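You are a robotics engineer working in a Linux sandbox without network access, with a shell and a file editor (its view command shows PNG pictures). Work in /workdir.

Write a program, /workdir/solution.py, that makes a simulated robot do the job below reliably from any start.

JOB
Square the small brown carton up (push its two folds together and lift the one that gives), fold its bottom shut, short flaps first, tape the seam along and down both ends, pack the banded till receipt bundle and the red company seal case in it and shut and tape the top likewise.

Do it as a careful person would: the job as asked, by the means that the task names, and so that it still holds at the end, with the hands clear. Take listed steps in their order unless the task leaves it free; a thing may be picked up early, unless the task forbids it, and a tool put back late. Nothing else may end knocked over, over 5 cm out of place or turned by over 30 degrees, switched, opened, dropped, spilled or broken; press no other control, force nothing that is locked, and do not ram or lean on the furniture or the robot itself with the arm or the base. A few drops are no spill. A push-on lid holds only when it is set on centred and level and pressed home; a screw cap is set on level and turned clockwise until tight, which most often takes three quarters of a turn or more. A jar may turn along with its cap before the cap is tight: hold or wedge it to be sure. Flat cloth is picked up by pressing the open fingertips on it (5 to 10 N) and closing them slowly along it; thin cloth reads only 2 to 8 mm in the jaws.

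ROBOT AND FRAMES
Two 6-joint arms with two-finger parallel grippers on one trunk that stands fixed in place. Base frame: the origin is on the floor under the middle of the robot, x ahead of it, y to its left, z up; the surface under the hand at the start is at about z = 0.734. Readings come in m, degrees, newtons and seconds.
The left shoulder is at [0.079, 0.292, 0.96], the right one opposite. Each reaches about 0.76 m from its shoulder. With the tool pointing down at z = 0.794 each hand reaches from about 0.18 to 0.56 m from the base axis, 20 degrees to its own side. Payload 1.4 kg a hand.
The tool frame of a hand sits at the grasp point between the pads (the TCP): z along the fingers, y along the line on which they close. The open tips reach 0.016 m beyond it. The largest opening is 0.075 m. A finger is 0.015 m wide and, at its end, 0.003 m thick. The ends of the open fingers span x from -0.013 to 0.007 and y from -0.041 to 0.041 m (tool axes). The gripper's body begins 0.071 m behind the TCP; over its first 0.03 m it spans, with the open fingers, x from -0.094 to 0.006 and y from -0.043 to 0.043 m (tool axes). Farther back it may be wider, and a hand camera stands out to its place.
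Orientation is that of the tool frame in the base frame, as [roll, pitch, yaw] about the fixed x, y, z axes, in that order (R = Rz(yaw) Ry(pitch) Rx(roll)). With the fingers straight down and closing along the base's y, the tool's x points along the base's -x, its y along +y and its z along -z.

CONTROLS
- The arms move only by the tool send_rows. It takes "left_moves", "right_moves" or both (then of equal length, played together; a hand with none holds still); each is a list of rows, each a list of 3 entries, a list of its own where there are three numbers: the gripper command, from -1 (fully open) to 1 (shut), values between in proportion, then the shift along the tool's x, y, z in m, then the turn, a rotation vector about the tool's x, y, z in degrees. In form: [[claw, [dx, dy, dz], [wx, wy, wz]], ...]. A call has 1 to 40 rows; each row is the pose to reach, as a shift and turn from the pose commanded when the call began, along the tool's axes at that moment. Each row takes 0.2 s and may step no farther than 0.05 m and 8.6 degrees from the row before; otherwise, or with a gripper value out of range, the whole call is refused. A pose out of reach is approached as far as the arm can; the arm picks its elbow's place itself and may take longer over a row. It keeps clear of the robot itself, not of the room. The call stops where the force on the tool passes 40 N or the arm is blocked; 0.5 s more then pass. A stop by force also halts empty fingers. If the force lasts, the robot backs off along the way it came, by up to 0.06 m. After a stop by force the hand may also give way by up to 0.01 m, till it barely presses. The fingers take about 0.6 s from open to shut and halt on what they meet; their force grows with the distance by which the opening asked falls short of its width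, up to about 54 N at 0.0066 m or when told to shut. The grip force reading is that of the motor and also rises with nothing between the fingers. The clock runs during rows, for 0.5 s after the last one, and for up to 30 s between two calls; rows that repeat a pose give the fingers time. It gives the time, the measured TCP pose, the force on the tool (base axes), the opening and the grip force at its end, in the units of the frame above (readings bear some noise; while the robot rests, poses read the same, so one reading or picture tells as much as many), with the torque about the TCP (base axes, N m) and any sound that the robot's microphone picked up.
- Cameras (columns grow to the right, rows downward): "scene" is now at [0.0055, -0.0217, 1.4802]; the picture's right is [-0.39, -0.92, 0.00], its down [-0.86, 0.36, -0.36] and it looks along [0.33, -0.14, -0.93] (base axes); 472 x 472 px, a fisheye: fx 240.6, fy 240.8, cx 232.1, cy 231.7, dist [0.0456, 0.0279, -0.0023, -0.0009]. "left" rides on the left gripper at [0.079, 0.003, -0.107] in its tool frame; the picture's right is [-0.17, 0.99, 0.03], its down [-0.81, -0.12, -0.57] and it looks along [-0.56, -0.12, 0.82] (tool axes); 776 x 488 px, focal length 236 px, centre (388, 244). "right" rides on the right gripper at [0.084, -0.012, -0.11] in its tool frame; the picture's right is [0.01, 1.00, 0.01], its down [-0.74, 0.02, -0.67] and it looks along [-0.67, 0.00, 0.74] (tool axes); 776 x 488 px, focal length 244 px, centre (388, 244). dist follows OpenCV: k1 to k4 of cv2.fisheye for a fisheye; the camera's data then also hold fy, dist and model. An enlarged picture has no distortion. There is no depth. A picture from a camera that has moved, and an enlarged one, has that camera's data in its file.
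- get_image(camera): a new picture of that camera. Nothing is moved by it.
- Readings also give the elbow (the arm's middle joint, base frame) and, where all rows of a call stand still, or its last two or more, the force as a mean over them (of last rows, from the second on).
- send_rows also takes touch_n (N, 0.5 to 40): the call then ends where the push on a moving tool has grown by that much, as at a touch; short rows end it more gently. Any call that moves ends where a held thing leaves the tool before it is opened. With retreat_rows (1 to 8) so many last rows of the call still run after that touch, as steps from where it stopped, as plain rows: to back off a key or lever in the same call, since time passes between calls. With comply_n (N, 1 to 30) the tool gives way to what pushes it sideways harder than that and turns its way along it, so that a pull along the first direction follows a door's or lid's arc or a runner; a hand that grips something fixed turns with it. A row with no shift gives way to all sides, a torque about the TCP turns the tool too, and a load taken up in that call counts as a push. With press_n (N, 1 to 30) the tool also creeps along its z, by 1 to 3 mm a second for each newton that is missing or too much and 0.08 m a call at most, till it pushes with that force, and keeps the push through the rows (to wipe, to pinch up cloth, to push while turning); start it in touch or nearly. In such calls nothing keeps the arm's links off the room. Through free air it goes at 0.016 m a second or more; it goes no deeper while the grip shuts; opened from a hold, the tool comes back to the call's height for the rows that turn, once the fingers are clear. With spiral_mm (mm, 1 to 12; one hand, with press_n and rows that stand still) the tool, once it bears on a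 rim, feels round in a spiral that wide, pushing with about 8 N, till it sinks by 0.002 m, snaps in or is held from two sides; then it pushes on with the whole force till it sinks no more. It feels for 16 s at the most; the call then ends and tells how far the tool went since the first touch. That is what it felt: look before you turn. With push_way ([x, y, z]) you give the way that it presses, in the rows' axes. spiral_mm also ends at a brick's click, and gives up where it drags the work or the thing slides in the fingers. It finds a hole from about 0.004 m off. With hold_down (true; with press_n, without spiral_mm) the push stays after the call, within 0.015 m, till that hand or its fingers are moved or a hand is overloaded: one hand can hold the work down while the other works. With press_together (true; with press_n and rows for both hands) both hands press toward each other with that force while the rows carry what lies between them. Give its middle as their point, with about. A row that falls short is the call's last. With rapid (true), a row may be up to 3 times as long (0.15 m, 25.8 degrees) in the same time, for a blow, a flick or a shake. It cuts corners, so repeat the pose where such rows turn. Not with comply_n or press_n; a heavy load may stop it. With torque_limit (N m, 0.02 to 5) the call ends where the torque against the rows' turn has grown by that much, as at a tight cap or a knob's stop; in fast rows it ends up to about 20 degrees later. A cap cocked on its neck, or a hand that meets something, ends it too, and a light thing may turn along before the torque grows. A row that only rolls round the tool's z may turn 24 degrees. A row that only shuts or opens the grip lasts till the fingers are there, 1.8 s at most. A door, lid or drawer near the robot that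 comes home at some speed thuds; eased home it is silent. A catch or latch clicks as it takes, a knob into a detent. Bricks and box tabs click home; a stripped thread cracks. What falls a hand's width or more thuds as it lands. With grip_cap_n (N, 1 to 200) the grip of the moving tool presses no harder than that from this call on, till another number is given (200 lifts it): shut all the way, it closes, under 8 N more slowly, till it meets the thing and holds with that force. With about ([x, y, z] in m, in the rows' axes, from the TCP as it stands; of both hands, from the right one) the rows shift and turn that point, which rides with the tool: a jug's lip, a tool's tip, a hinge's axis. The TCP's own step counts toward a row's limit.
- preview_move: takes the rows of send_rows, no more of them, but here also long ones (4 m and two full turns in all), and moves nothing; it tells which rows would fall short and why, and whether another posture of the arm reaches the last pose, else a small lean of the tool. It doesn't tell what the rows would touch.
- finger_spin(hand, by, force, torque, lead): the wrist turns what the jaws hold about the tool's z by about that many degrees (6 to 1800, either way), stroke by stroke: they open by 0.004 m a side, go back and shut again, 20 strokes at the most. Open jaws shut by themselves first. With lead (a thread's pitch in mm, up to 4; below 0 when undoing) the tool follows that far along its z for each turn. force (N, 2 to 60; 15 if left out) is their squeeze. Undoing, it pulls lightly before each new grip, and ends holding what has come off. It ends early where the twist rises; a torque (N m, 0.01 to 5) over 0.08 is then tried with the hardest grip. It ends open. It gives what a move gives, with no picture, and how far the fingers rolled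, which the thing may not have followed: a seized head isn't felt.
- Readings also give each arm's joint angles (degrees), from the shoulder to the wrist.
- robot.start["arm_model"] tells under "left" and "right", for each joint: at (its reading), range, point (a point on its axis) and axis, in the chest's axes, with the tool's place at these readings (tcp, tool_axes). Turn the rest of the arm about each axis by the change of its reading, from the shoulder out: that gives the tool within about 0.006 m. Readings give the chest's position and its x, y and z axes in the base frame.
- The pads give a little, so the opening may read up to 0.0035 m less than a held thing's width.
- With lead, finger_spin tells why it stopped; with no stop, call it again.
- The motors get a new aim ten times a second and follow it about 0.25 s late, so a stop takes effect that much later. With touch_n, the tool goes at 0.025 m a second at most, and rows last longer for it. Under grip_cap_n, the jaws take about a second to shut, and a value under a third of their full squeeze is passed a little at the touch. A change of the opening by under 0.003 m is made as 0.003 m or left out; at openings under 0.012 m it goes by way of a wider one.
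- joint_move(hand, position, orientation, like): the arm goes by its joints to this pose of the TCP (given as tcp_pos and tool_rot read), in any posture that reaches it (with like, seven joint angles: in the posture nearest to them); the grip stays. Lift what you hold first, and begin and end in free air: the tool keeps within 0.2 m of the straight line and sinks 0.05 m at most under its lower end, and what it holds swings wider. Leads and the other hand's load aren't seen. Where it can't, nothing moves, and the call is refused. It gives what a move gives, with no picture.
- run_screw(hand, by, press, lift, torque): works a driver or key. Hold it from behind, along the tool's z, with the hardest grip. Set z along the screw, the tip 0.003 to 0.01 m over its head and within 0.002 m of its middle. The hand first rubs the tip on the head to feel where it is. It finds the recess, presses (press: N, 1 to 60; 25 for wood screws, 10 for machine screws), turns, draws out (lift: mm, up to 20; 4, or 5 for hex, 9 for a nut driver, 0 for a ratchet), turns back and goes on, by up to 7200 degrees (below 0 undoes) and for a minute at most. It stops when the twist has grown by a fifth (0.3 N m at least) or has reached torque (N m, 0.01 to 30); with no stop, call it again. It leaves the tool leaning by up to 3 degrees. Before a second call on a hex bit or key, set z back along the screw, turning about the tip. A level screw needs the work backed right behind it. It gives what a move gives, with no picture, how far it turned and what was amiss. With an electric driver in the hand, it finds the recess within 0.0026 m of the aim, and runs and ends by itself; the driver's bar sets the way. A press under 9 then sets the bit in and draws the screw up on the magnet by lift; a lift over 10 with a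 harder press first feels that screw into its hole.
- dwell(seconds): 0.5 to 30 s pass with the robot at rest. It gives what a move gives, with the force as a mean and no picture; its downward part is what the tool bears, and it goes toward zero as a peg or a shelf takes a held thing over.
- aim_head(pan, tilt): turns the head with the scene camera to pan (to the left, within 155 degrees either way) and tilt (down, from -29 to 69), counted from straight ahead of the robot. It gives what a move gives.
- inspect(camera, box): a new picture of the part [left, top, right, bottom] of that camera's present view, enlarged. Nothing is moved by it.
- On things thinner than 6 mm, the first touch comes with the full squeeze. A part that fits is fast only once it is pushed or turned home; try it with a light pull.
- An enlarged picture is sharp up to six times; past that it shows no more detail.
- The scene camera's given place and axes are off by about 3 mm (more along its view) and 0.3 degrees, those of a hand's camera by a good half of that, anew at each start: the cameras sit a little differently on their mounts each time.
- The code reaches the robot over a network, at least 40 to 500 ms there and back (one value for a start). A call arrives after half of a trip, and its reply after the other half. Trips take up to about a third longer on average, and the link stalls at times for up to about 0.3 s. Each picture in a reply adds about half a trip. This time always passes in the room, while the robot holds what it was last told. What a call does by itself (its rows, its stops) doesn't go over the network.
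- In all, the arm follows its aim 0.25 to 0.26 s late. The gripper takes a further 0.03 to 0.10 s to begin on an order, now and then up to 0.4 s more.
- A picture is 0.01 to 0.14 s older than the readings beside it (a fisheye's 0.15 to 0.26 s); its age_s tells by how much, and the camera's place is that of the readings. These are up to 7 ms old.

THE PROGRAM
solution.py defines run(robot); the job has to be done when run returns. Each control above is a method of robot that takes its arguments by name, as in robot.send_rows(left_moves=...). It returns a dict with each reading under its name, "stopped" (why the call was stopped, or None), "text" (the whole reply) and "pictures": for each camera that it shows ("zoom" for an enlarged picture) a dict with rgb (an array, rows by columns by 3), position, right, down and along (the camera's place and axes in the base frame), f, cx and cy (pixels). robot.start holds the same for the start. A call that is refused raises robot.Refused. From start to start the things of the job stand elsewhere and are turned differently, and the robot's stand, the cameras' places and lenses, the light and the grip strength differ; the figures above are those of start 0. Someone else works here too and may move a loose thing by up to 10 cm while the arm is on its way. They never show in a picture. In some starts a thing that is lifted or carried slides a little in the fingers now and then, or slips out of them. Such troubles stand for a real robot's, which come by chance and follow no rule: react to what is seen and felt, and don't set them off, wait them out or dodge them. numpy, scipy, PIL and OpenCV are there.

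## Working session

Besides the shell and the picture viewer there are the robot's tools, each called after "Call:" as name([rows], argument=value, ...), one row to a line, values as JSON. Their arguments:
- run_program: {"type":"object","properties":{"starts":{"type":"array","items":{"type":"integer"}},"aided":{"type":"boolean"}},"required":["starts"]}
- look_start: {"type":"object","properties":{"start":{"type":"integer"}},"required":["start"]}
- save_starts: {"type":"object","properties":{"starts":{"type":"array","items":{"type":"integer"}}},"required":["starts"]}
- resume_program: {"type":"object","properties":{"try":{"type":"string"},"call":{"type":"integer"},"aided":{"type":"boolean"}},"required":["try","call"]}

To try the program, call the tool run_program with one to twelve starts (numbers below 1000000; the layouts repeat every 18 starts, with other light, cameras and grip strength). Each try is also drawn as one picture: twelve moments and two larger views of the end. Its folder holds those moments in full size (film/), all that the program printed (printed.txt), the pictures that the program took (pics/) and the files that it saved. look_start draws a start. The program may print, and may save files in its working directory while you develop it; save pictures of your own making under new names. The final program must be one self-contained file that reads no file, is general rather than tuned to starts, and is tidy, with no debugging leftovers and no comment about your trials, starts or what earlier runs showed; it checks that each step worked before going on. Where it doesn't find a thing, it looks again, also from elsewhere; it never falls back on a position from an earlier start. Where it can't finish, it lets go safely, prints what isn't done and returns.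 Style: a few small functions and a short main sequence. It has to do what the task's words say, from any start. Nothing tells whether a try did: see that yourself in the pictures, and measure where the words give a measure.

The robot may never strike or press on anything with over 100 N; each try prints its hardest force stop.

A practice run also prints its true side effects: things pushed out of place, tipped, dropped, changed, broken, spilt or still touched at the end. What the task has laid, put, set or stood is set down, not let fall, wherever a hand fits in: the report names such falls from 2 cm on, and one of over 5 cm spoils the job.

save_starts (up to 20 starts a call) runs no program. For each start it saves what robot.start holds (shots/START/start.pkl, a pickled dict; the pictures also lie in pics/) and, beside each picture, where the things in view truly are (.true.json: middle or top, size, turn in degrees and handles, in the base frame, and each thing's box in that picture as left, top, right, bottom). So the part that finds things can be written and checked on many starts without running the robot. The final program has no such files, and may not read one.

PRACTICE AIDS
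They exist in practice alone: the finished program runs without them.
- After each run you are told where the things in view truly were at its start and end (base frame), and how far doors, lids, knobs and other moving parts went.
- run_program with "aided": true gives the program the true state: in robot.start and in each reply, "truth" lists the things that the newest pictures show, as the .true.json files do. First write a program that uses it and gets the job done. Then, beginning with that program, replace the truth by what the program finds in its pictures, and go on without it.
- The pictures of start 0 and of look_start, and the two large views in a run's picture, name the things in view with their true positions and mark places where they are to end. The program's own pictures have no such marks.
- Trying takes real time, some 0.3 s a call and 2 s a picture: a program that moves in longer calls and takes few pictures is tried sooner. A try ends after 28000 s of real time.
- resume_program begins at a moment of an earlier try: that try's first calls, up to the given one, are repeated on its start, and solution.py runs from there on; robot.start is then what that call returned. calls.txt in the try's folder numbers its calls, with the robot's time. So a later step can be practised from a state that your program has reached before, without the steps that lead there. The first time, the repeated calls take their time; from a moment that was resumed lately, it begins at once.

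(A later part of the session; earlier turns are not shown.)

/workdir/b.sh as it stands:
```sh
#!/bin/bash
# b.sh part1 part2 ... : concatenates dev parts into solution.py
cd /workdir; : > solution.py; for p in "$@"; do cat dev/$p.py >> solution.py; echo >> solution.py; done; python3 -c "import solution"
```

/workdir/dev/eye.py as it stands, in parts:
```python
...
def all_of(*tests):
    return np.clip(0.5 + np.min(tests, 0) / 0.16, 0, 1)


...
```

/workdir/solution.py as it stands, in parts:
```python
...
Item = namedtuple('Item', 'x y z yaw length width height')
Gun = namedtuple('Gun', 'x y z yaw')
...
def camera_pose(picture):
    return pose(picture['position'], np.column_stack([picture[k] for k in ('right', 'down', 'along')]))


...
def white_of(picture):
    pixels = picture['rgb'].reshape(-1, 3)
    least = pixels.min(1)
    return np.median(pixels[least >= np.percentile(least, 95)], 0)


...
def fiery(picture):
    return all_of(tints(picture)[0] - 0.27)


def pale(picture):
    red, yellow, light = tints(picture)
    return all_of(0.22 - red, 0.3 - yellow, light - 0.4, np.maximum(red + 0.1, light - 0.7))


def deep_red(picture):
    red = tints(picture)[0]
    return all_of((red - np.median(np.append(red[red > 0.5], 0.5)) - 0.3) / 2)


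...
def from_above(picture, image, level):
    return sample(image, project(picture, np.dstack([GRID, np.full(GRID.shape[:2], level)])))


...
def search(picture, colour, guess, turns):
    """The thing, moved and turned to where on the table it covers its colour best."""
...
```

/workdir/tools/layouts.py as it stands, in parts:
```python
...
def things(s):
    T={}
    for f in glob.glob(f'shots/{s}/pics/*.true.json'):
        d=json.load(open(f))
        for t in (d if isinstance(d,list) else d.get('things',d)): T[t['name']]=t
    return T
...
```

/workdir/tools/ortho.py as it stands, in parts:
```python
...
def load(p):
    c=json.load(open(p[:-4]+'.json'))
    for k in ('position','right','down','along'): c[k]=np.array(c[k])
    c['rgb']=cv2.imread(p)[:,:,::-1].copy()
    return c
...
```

View /workdir/start0/pics/000_scene.png

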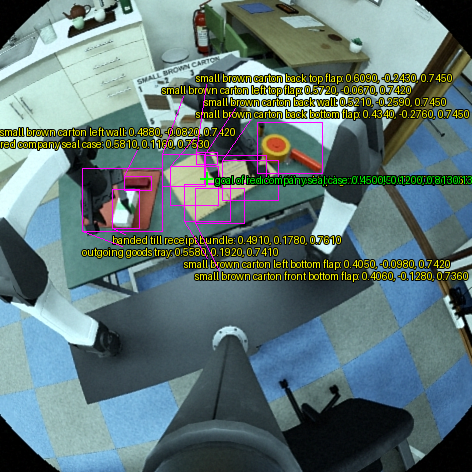

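```bash
cd /workdir && python3 tools/layouts.py && python3 - <<'E'
import sys; sys.path.insert(0,'tools')
from layouts import *
for s in range(18):
    T=things(s); o=[]
    for n in ('small brown carton','red tape gun','outgoing goods tray','banded till receipt bundle','red company seal case'):
        t=T.get(n); o.append('%s (%.2f,%.2f) %4.0f'%(n.split()[-1][:4],*t['centre'][:2],t['yaw']) if t else '-')
    print(s,' | '.join(o),[n for n in T if 'carton' not in n and n not in ('red tape gun','outgoing goods tray','banded till receipt bundle','red company seal case')])
print(things(0)['outgoing goods tray'],things(0)['red tape gun'])
E
```

```text
0 cart (0.49,-0.11)  -79 | gun (0.49,-0.45)   31 | tray (0.56,0.19) -117 | bund (0.49,0.18)  153 | case (0.58,0.12) -116 []
1 cart (0.55,-0.22)  -94 | - | - | bund (0.62,0.16)   99 | case (0.52,0.10) -166 []
2 cart (0.31,-0.16) -108 | - | tray (0.41,0.17)   88 | bund (0.46,0.19) -115 | case (0.36,0.22)  125 []
3 cart (0.46,-0.07)  -75 | - | tray (0.54,0.24)  -66 | bund (0.53,0.18)  130 | case (0.62,0.20)  -54 []
4 cart (0.37,-0.17)  -82 | gun (0.46,-0.56)  -27 | tray (0.39,0.14)  -87 | bund (0.34,0.08)   97 | case (0.45,0.08) -131 []
5 cart (0.42,-0.15)  -97 | gun (0.47,-0.57)  -24 | tray (0.44,0.22)  -46 | bund (0.42,0.17) -172 | case (0.52,0.22)  -51 []
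6 cart (0.52,-0.21) -116 | - | - | bund (0.49,0.04)   49 | case (0.60,0.02) -120 []
7 cart (0.47,-0.13)  -95 | - | - | bund (0.50,0.19)    0 | case (0.47,0.07)  178 []
8 cart (0.52,-0.10) -100 | gun (0.56,-0.52)   -3 | - | bund (0.52,0.28)    1 | case (0.51,0.18)  -95 []
9 cart (0.40,-0.16) -100 | - | tray (0.41,0.22)   91 | bund (0.44,0.27) -109 | case (0.35,0.26) -113 []
10 cart (0.43,0.04) -107 | - | tray (0.50,0.31)   83 | bund (0.55,0.36)   91 | case (0.44,0.35)  -59 []
11 cart (0.52,-0.06)  -95 | gun (0.59,-0.47)    5 | - | bund (0.65,0.31)   46 | case (0.52,0.33)  -95 []
12 cart (0.40,0.00)  -90 | gun (0.38,-0.45)   17 | tray (0.44,0.28)  104 | bund (0.46,0.32)   58 | case (0.37,0.34)   81 []
13 cart (0.50,-0.12) -102 | - | tray (0.48,0.19)  -61 | bund (0.46,0.12)  135 | case (0.54,0.19)  -95 []
14 cart (0.41,-0.13)  -98 | gun (0.53,-0.52)   -6 | tray (0.49,0.22) -172 | bund (0.44,0.27)  -10 | case (0.45,0.16)   87 []
15 cart (0.49,-0.15) -100 | gun (0.53,-0.58)   13 | - | bund (0.55,0.15)  -25 | case (0.53,0.08)  132 []
16 cart (0.39,-0.13)  -79 | - | tray (0.41,0.19)  -84 | bund (0.37,0.15)  -89 | case (0.46,0.12)  166 []
17 - | gun (0.50,-0.65)  -40 | - | bund (0.57,0.04)   22 | case (0.56,0.12) -142 []
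{'name': 'outgoing goods tray', 'centre': [0.558, 0.192, 0.741], 'size': [0.278, 0.246, 0.013], 'yaw': -117.0, 'tilt': 0, 'foot_top_z': [0.734, 0.747], 'box': [354, 182, 564, 331]} {'name': 'red tape gun', 'centre': [0.486, -0.45, 0.763], 'size': [0.307, 0.125, 0.058], 'yaw': 31.0, 'tilt': 0, 'foot_top_z': [0.734, 0.792], 'handles': [[0.414, -0.513, 0.763]], 'box': [0, 227, 184, 341]}
```

View /tmp/m.png

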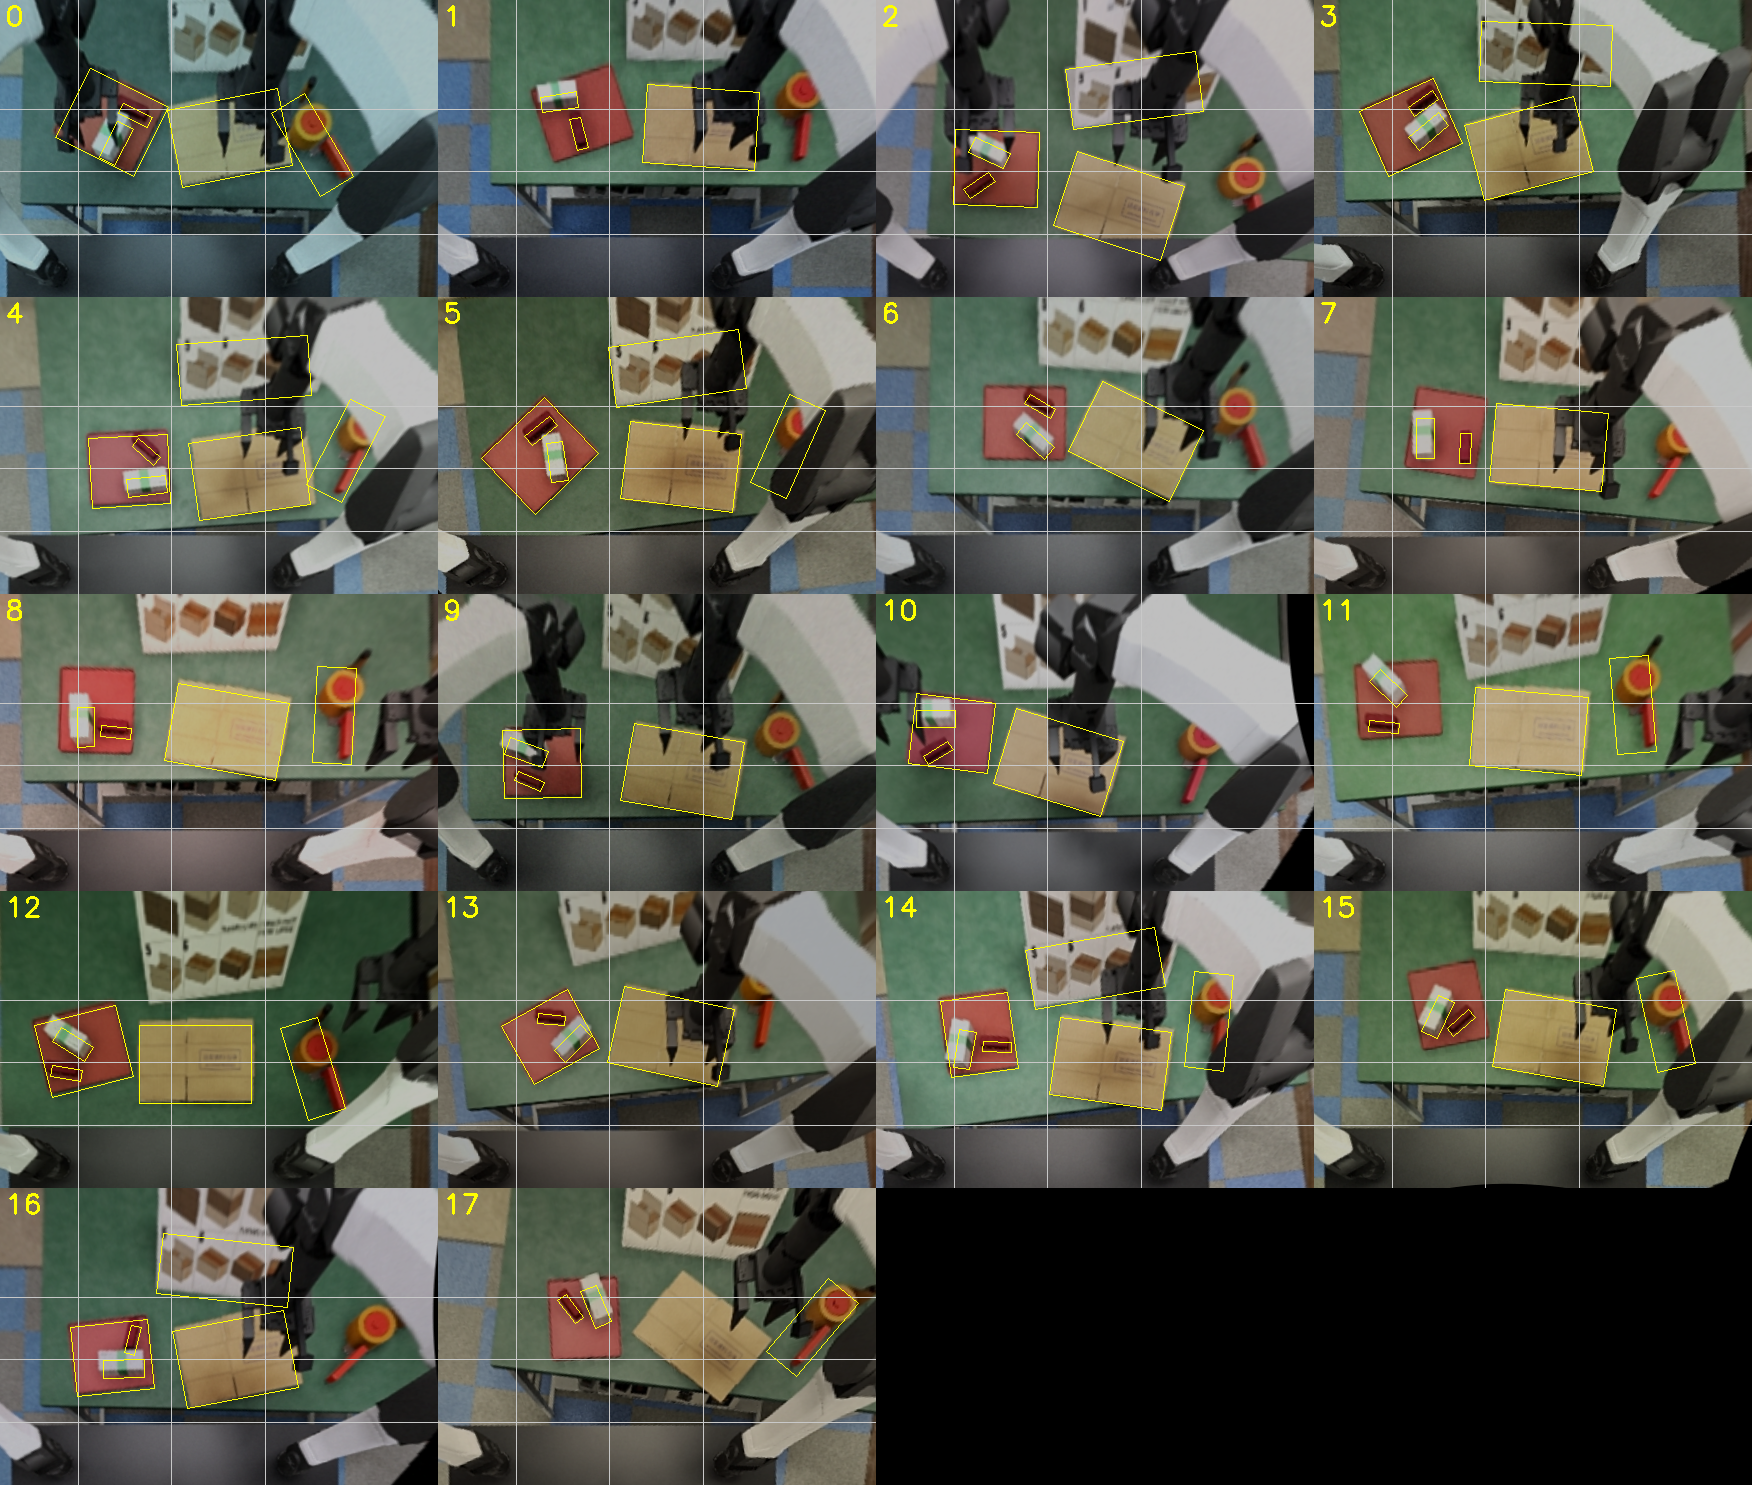

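```bash
cd /workdir && cat > tools/ts.py <<'E'
import sys,pickle,time; sys.path+=['.','tools']
from solution import *
from layouts import things
from cal import mont
ims=[]
for s in range(18):
    st=pickle.load(open(f'shots/{s}/start.pkl','rb')); p=dict(st['pictures']['scene']); p.update(pose=camera_pose(p),white=white_of(p)); T=things(s); o=[]
    z=T['banded till receipt bundle']['foot_top_z'][0]-.004
    for n,col,g,turns in (('red tape gun',fiery,Gun(.45,-.5,z,0),range(-90,90,6)),('banded till receipt bundle',pale,Item(.45,.2,z+.004,0,.123,.054,.042),range(0,180,10)),('red company seal case',deep_red,Item(.45,.2,z+.004,0,.095,.034,.028),range(0,180,10))):
        f=search(p,col,g,turns); t=T.get(n)
        o.append('%4.0f %4.0f %4.0f'%((f.x-t['centre'][0])*1000,(f.y-t['centre'][1])*1000,(f.yaw-t['yaw']+90)%180-90) if t else '(%.2f %.2f %.0f)'%(f.x,f.y,f.yaw))
    print(s,' | '.join(o))
    im=np.dstack([deep_red(p),pale(p),fiery(p)*.6]); ims.append((from_above(p,im.astype(np.float32),z)[::-1,::-1]*255).astype(np.uint8)[40:210])
cv2.imwrite('/tmp/m.png',np.vstack([np.hstack(ims[i:i+3]) for i in range(0,18,3)])[:,:,::-1])
E
python3 tools/ts.py
```

```text
Traceback (most recent call last):
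  File "/workdir/tools/ts.py", line 10, in <module>
    f=search(p,col,g,turns); t=T.get(n)
  File "/workdir/solution.py", line 393, in search
    _, score, _, spot = cv2.minMaxLoc(cv2.matchTemplate(seen, pattern, cv2.TM_CCORR))
                                      ~~~~~~~~~~~~~~~~~^^^^^^^^^^^^^^^^^^^^^^^^^^^^^
cv2.error: OpenCV(4.12.0) /io/opencv/modules/imgproc/src/templmatch.cpp:1168: error: (-215:Assertion failed) (depth == CV_8U || depth == CV_32F) && type == _templ.type() && _img.dims() <= 2 in function 'matchTemplate'
```

View /tmp/m.png

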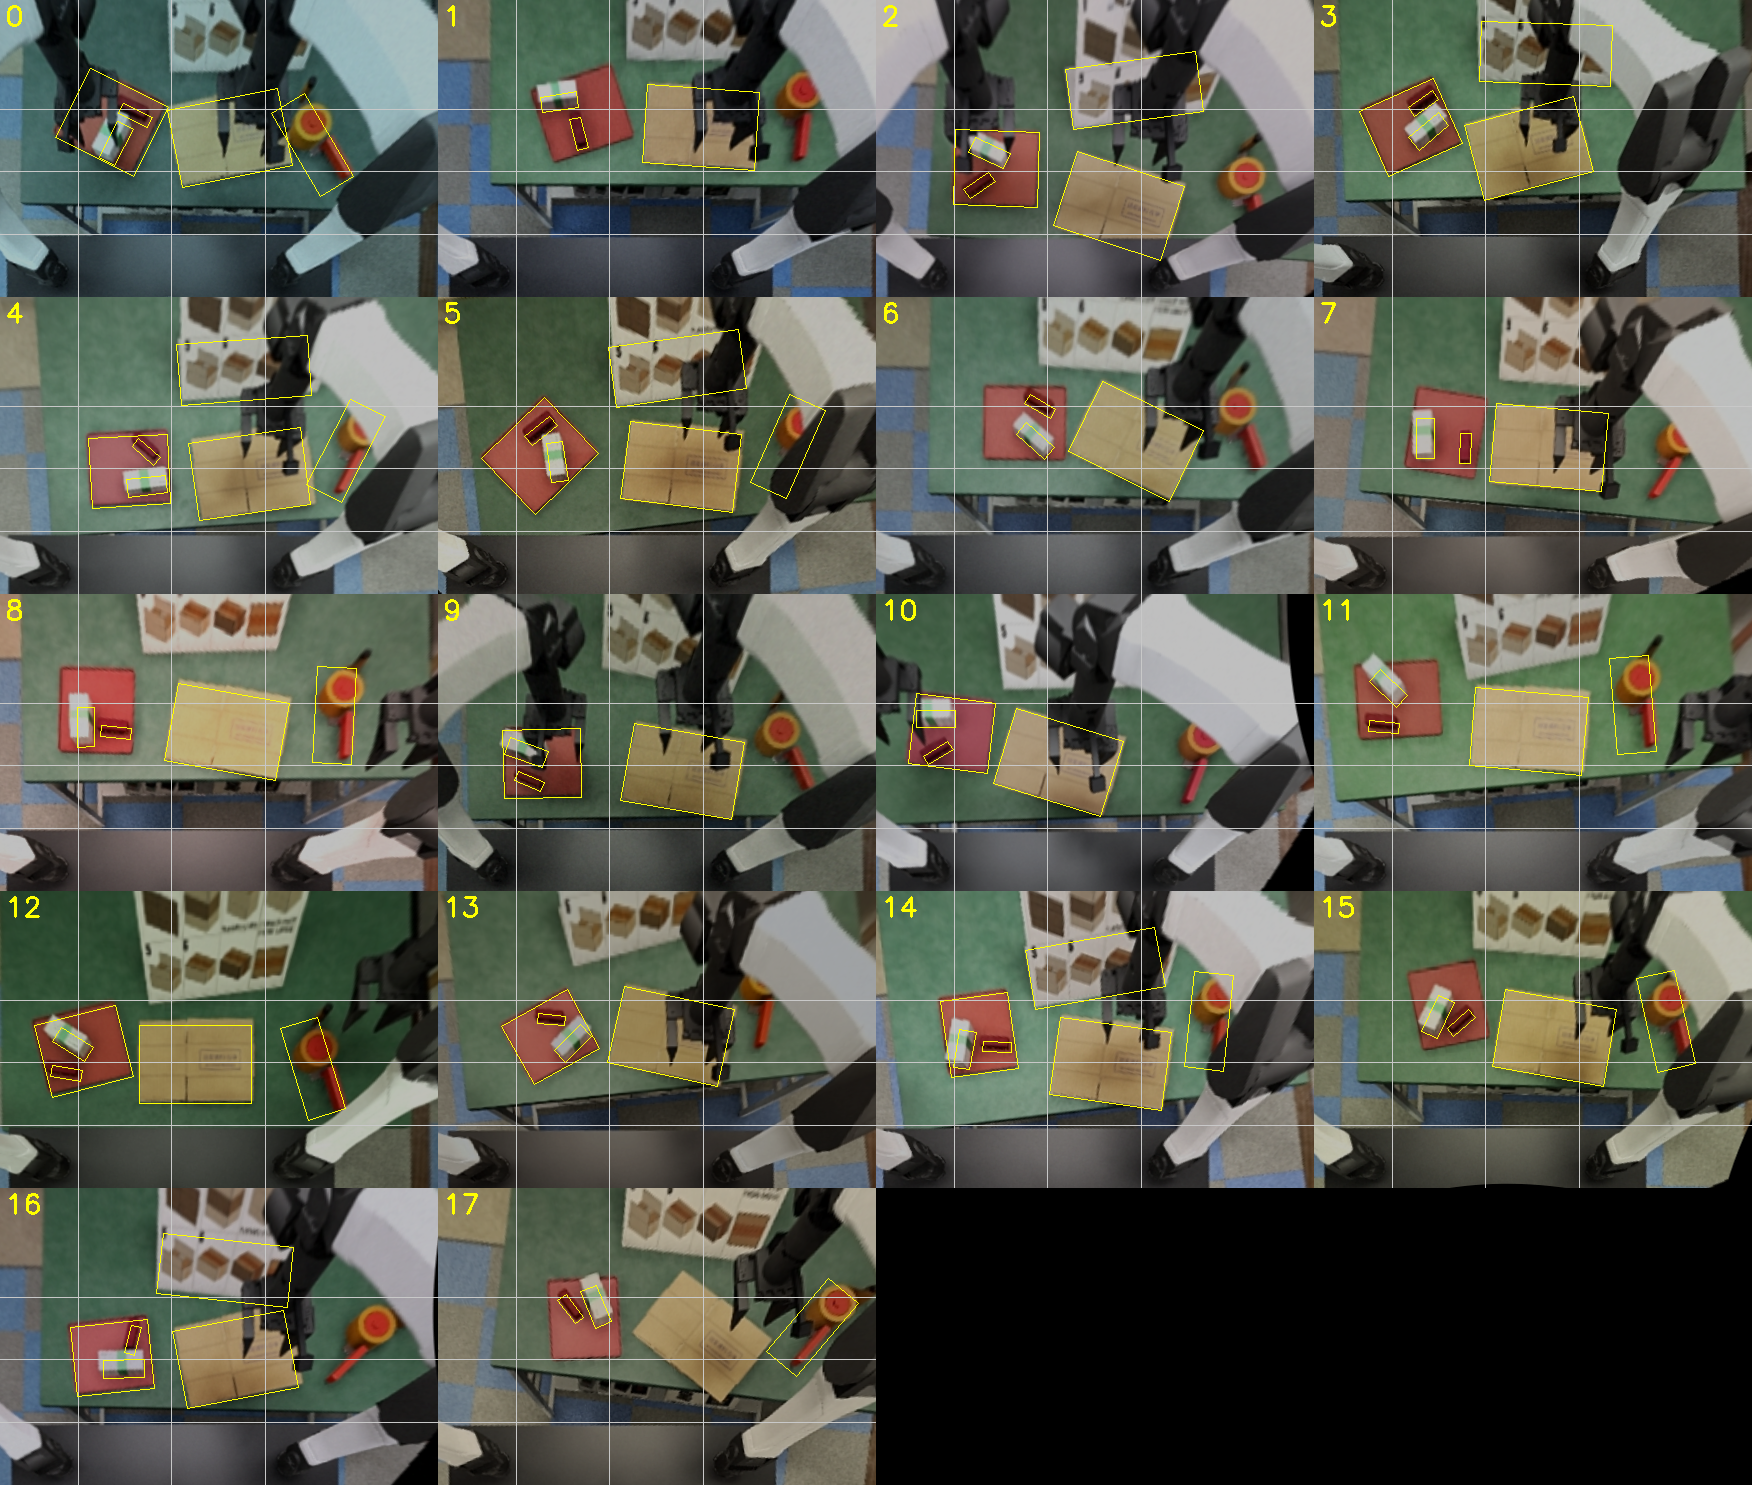

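```bash
cd /workdir && sed -i 's|    return np.clip(0.5 + np.min(tests, 0) / 0.16, 0, 1)|    return np.float32(np.clip(0.5 + np.min(tests, 0) / 0.16, 0, 1))|' dev/eye.py && ./b.sh geo eye dbg2 && rm /tmp/m.png; python3 tools/ts.py
```

```text
0    3    6   -1 |    2    7   -3 | -159 -618  -34
1 (0.58 -0.58 -6) |   10   -3   11 |    3   -3    6
2 (0.34 0.19 60) | -320  -88   25 |   -4   -2    5
3 (0.61 0.25 -90) |   10    4    0 |    5    1    4
4  -30  671  -63 |    3   -0    3 |    1   -6    1
5   35  750   78 |    0   -1    2 |   -4    1    1
6 (0.52 -0.58 18) |    2    7    1 |   -2    5  -10
7 (0.42 -0.57 -30) |    3    3    0 |   -2    0    2
8    0   -3   -3 |    8    4   -1 |    5    5   -5
9 (0.45 -0.54 24) | -267  186   19 |   30 -846  -37
10 (0.41 -0.45 -18) |  148 -598   79 |   -8   -1  -11
11    1    1    1 |    3    0   -6 |   -0   -4   -5
12   -0   -0    1 | -327  214   32 |  -57 -838  -61
13 (0.52 0.20 -84) |    2   -5   -5 |   -7   -2  -15
14 -132  715  -66 |    3    3    0 |   -2    8    3
15   -1    5   -1 |    5    1    5 |   -1    4   -2
16 (0.44 -0.58 -48) |    7   -1   -1 |    8   -1   14
17   -7   -6   -2 |    1   -7   -2 |    0    1   -8
```

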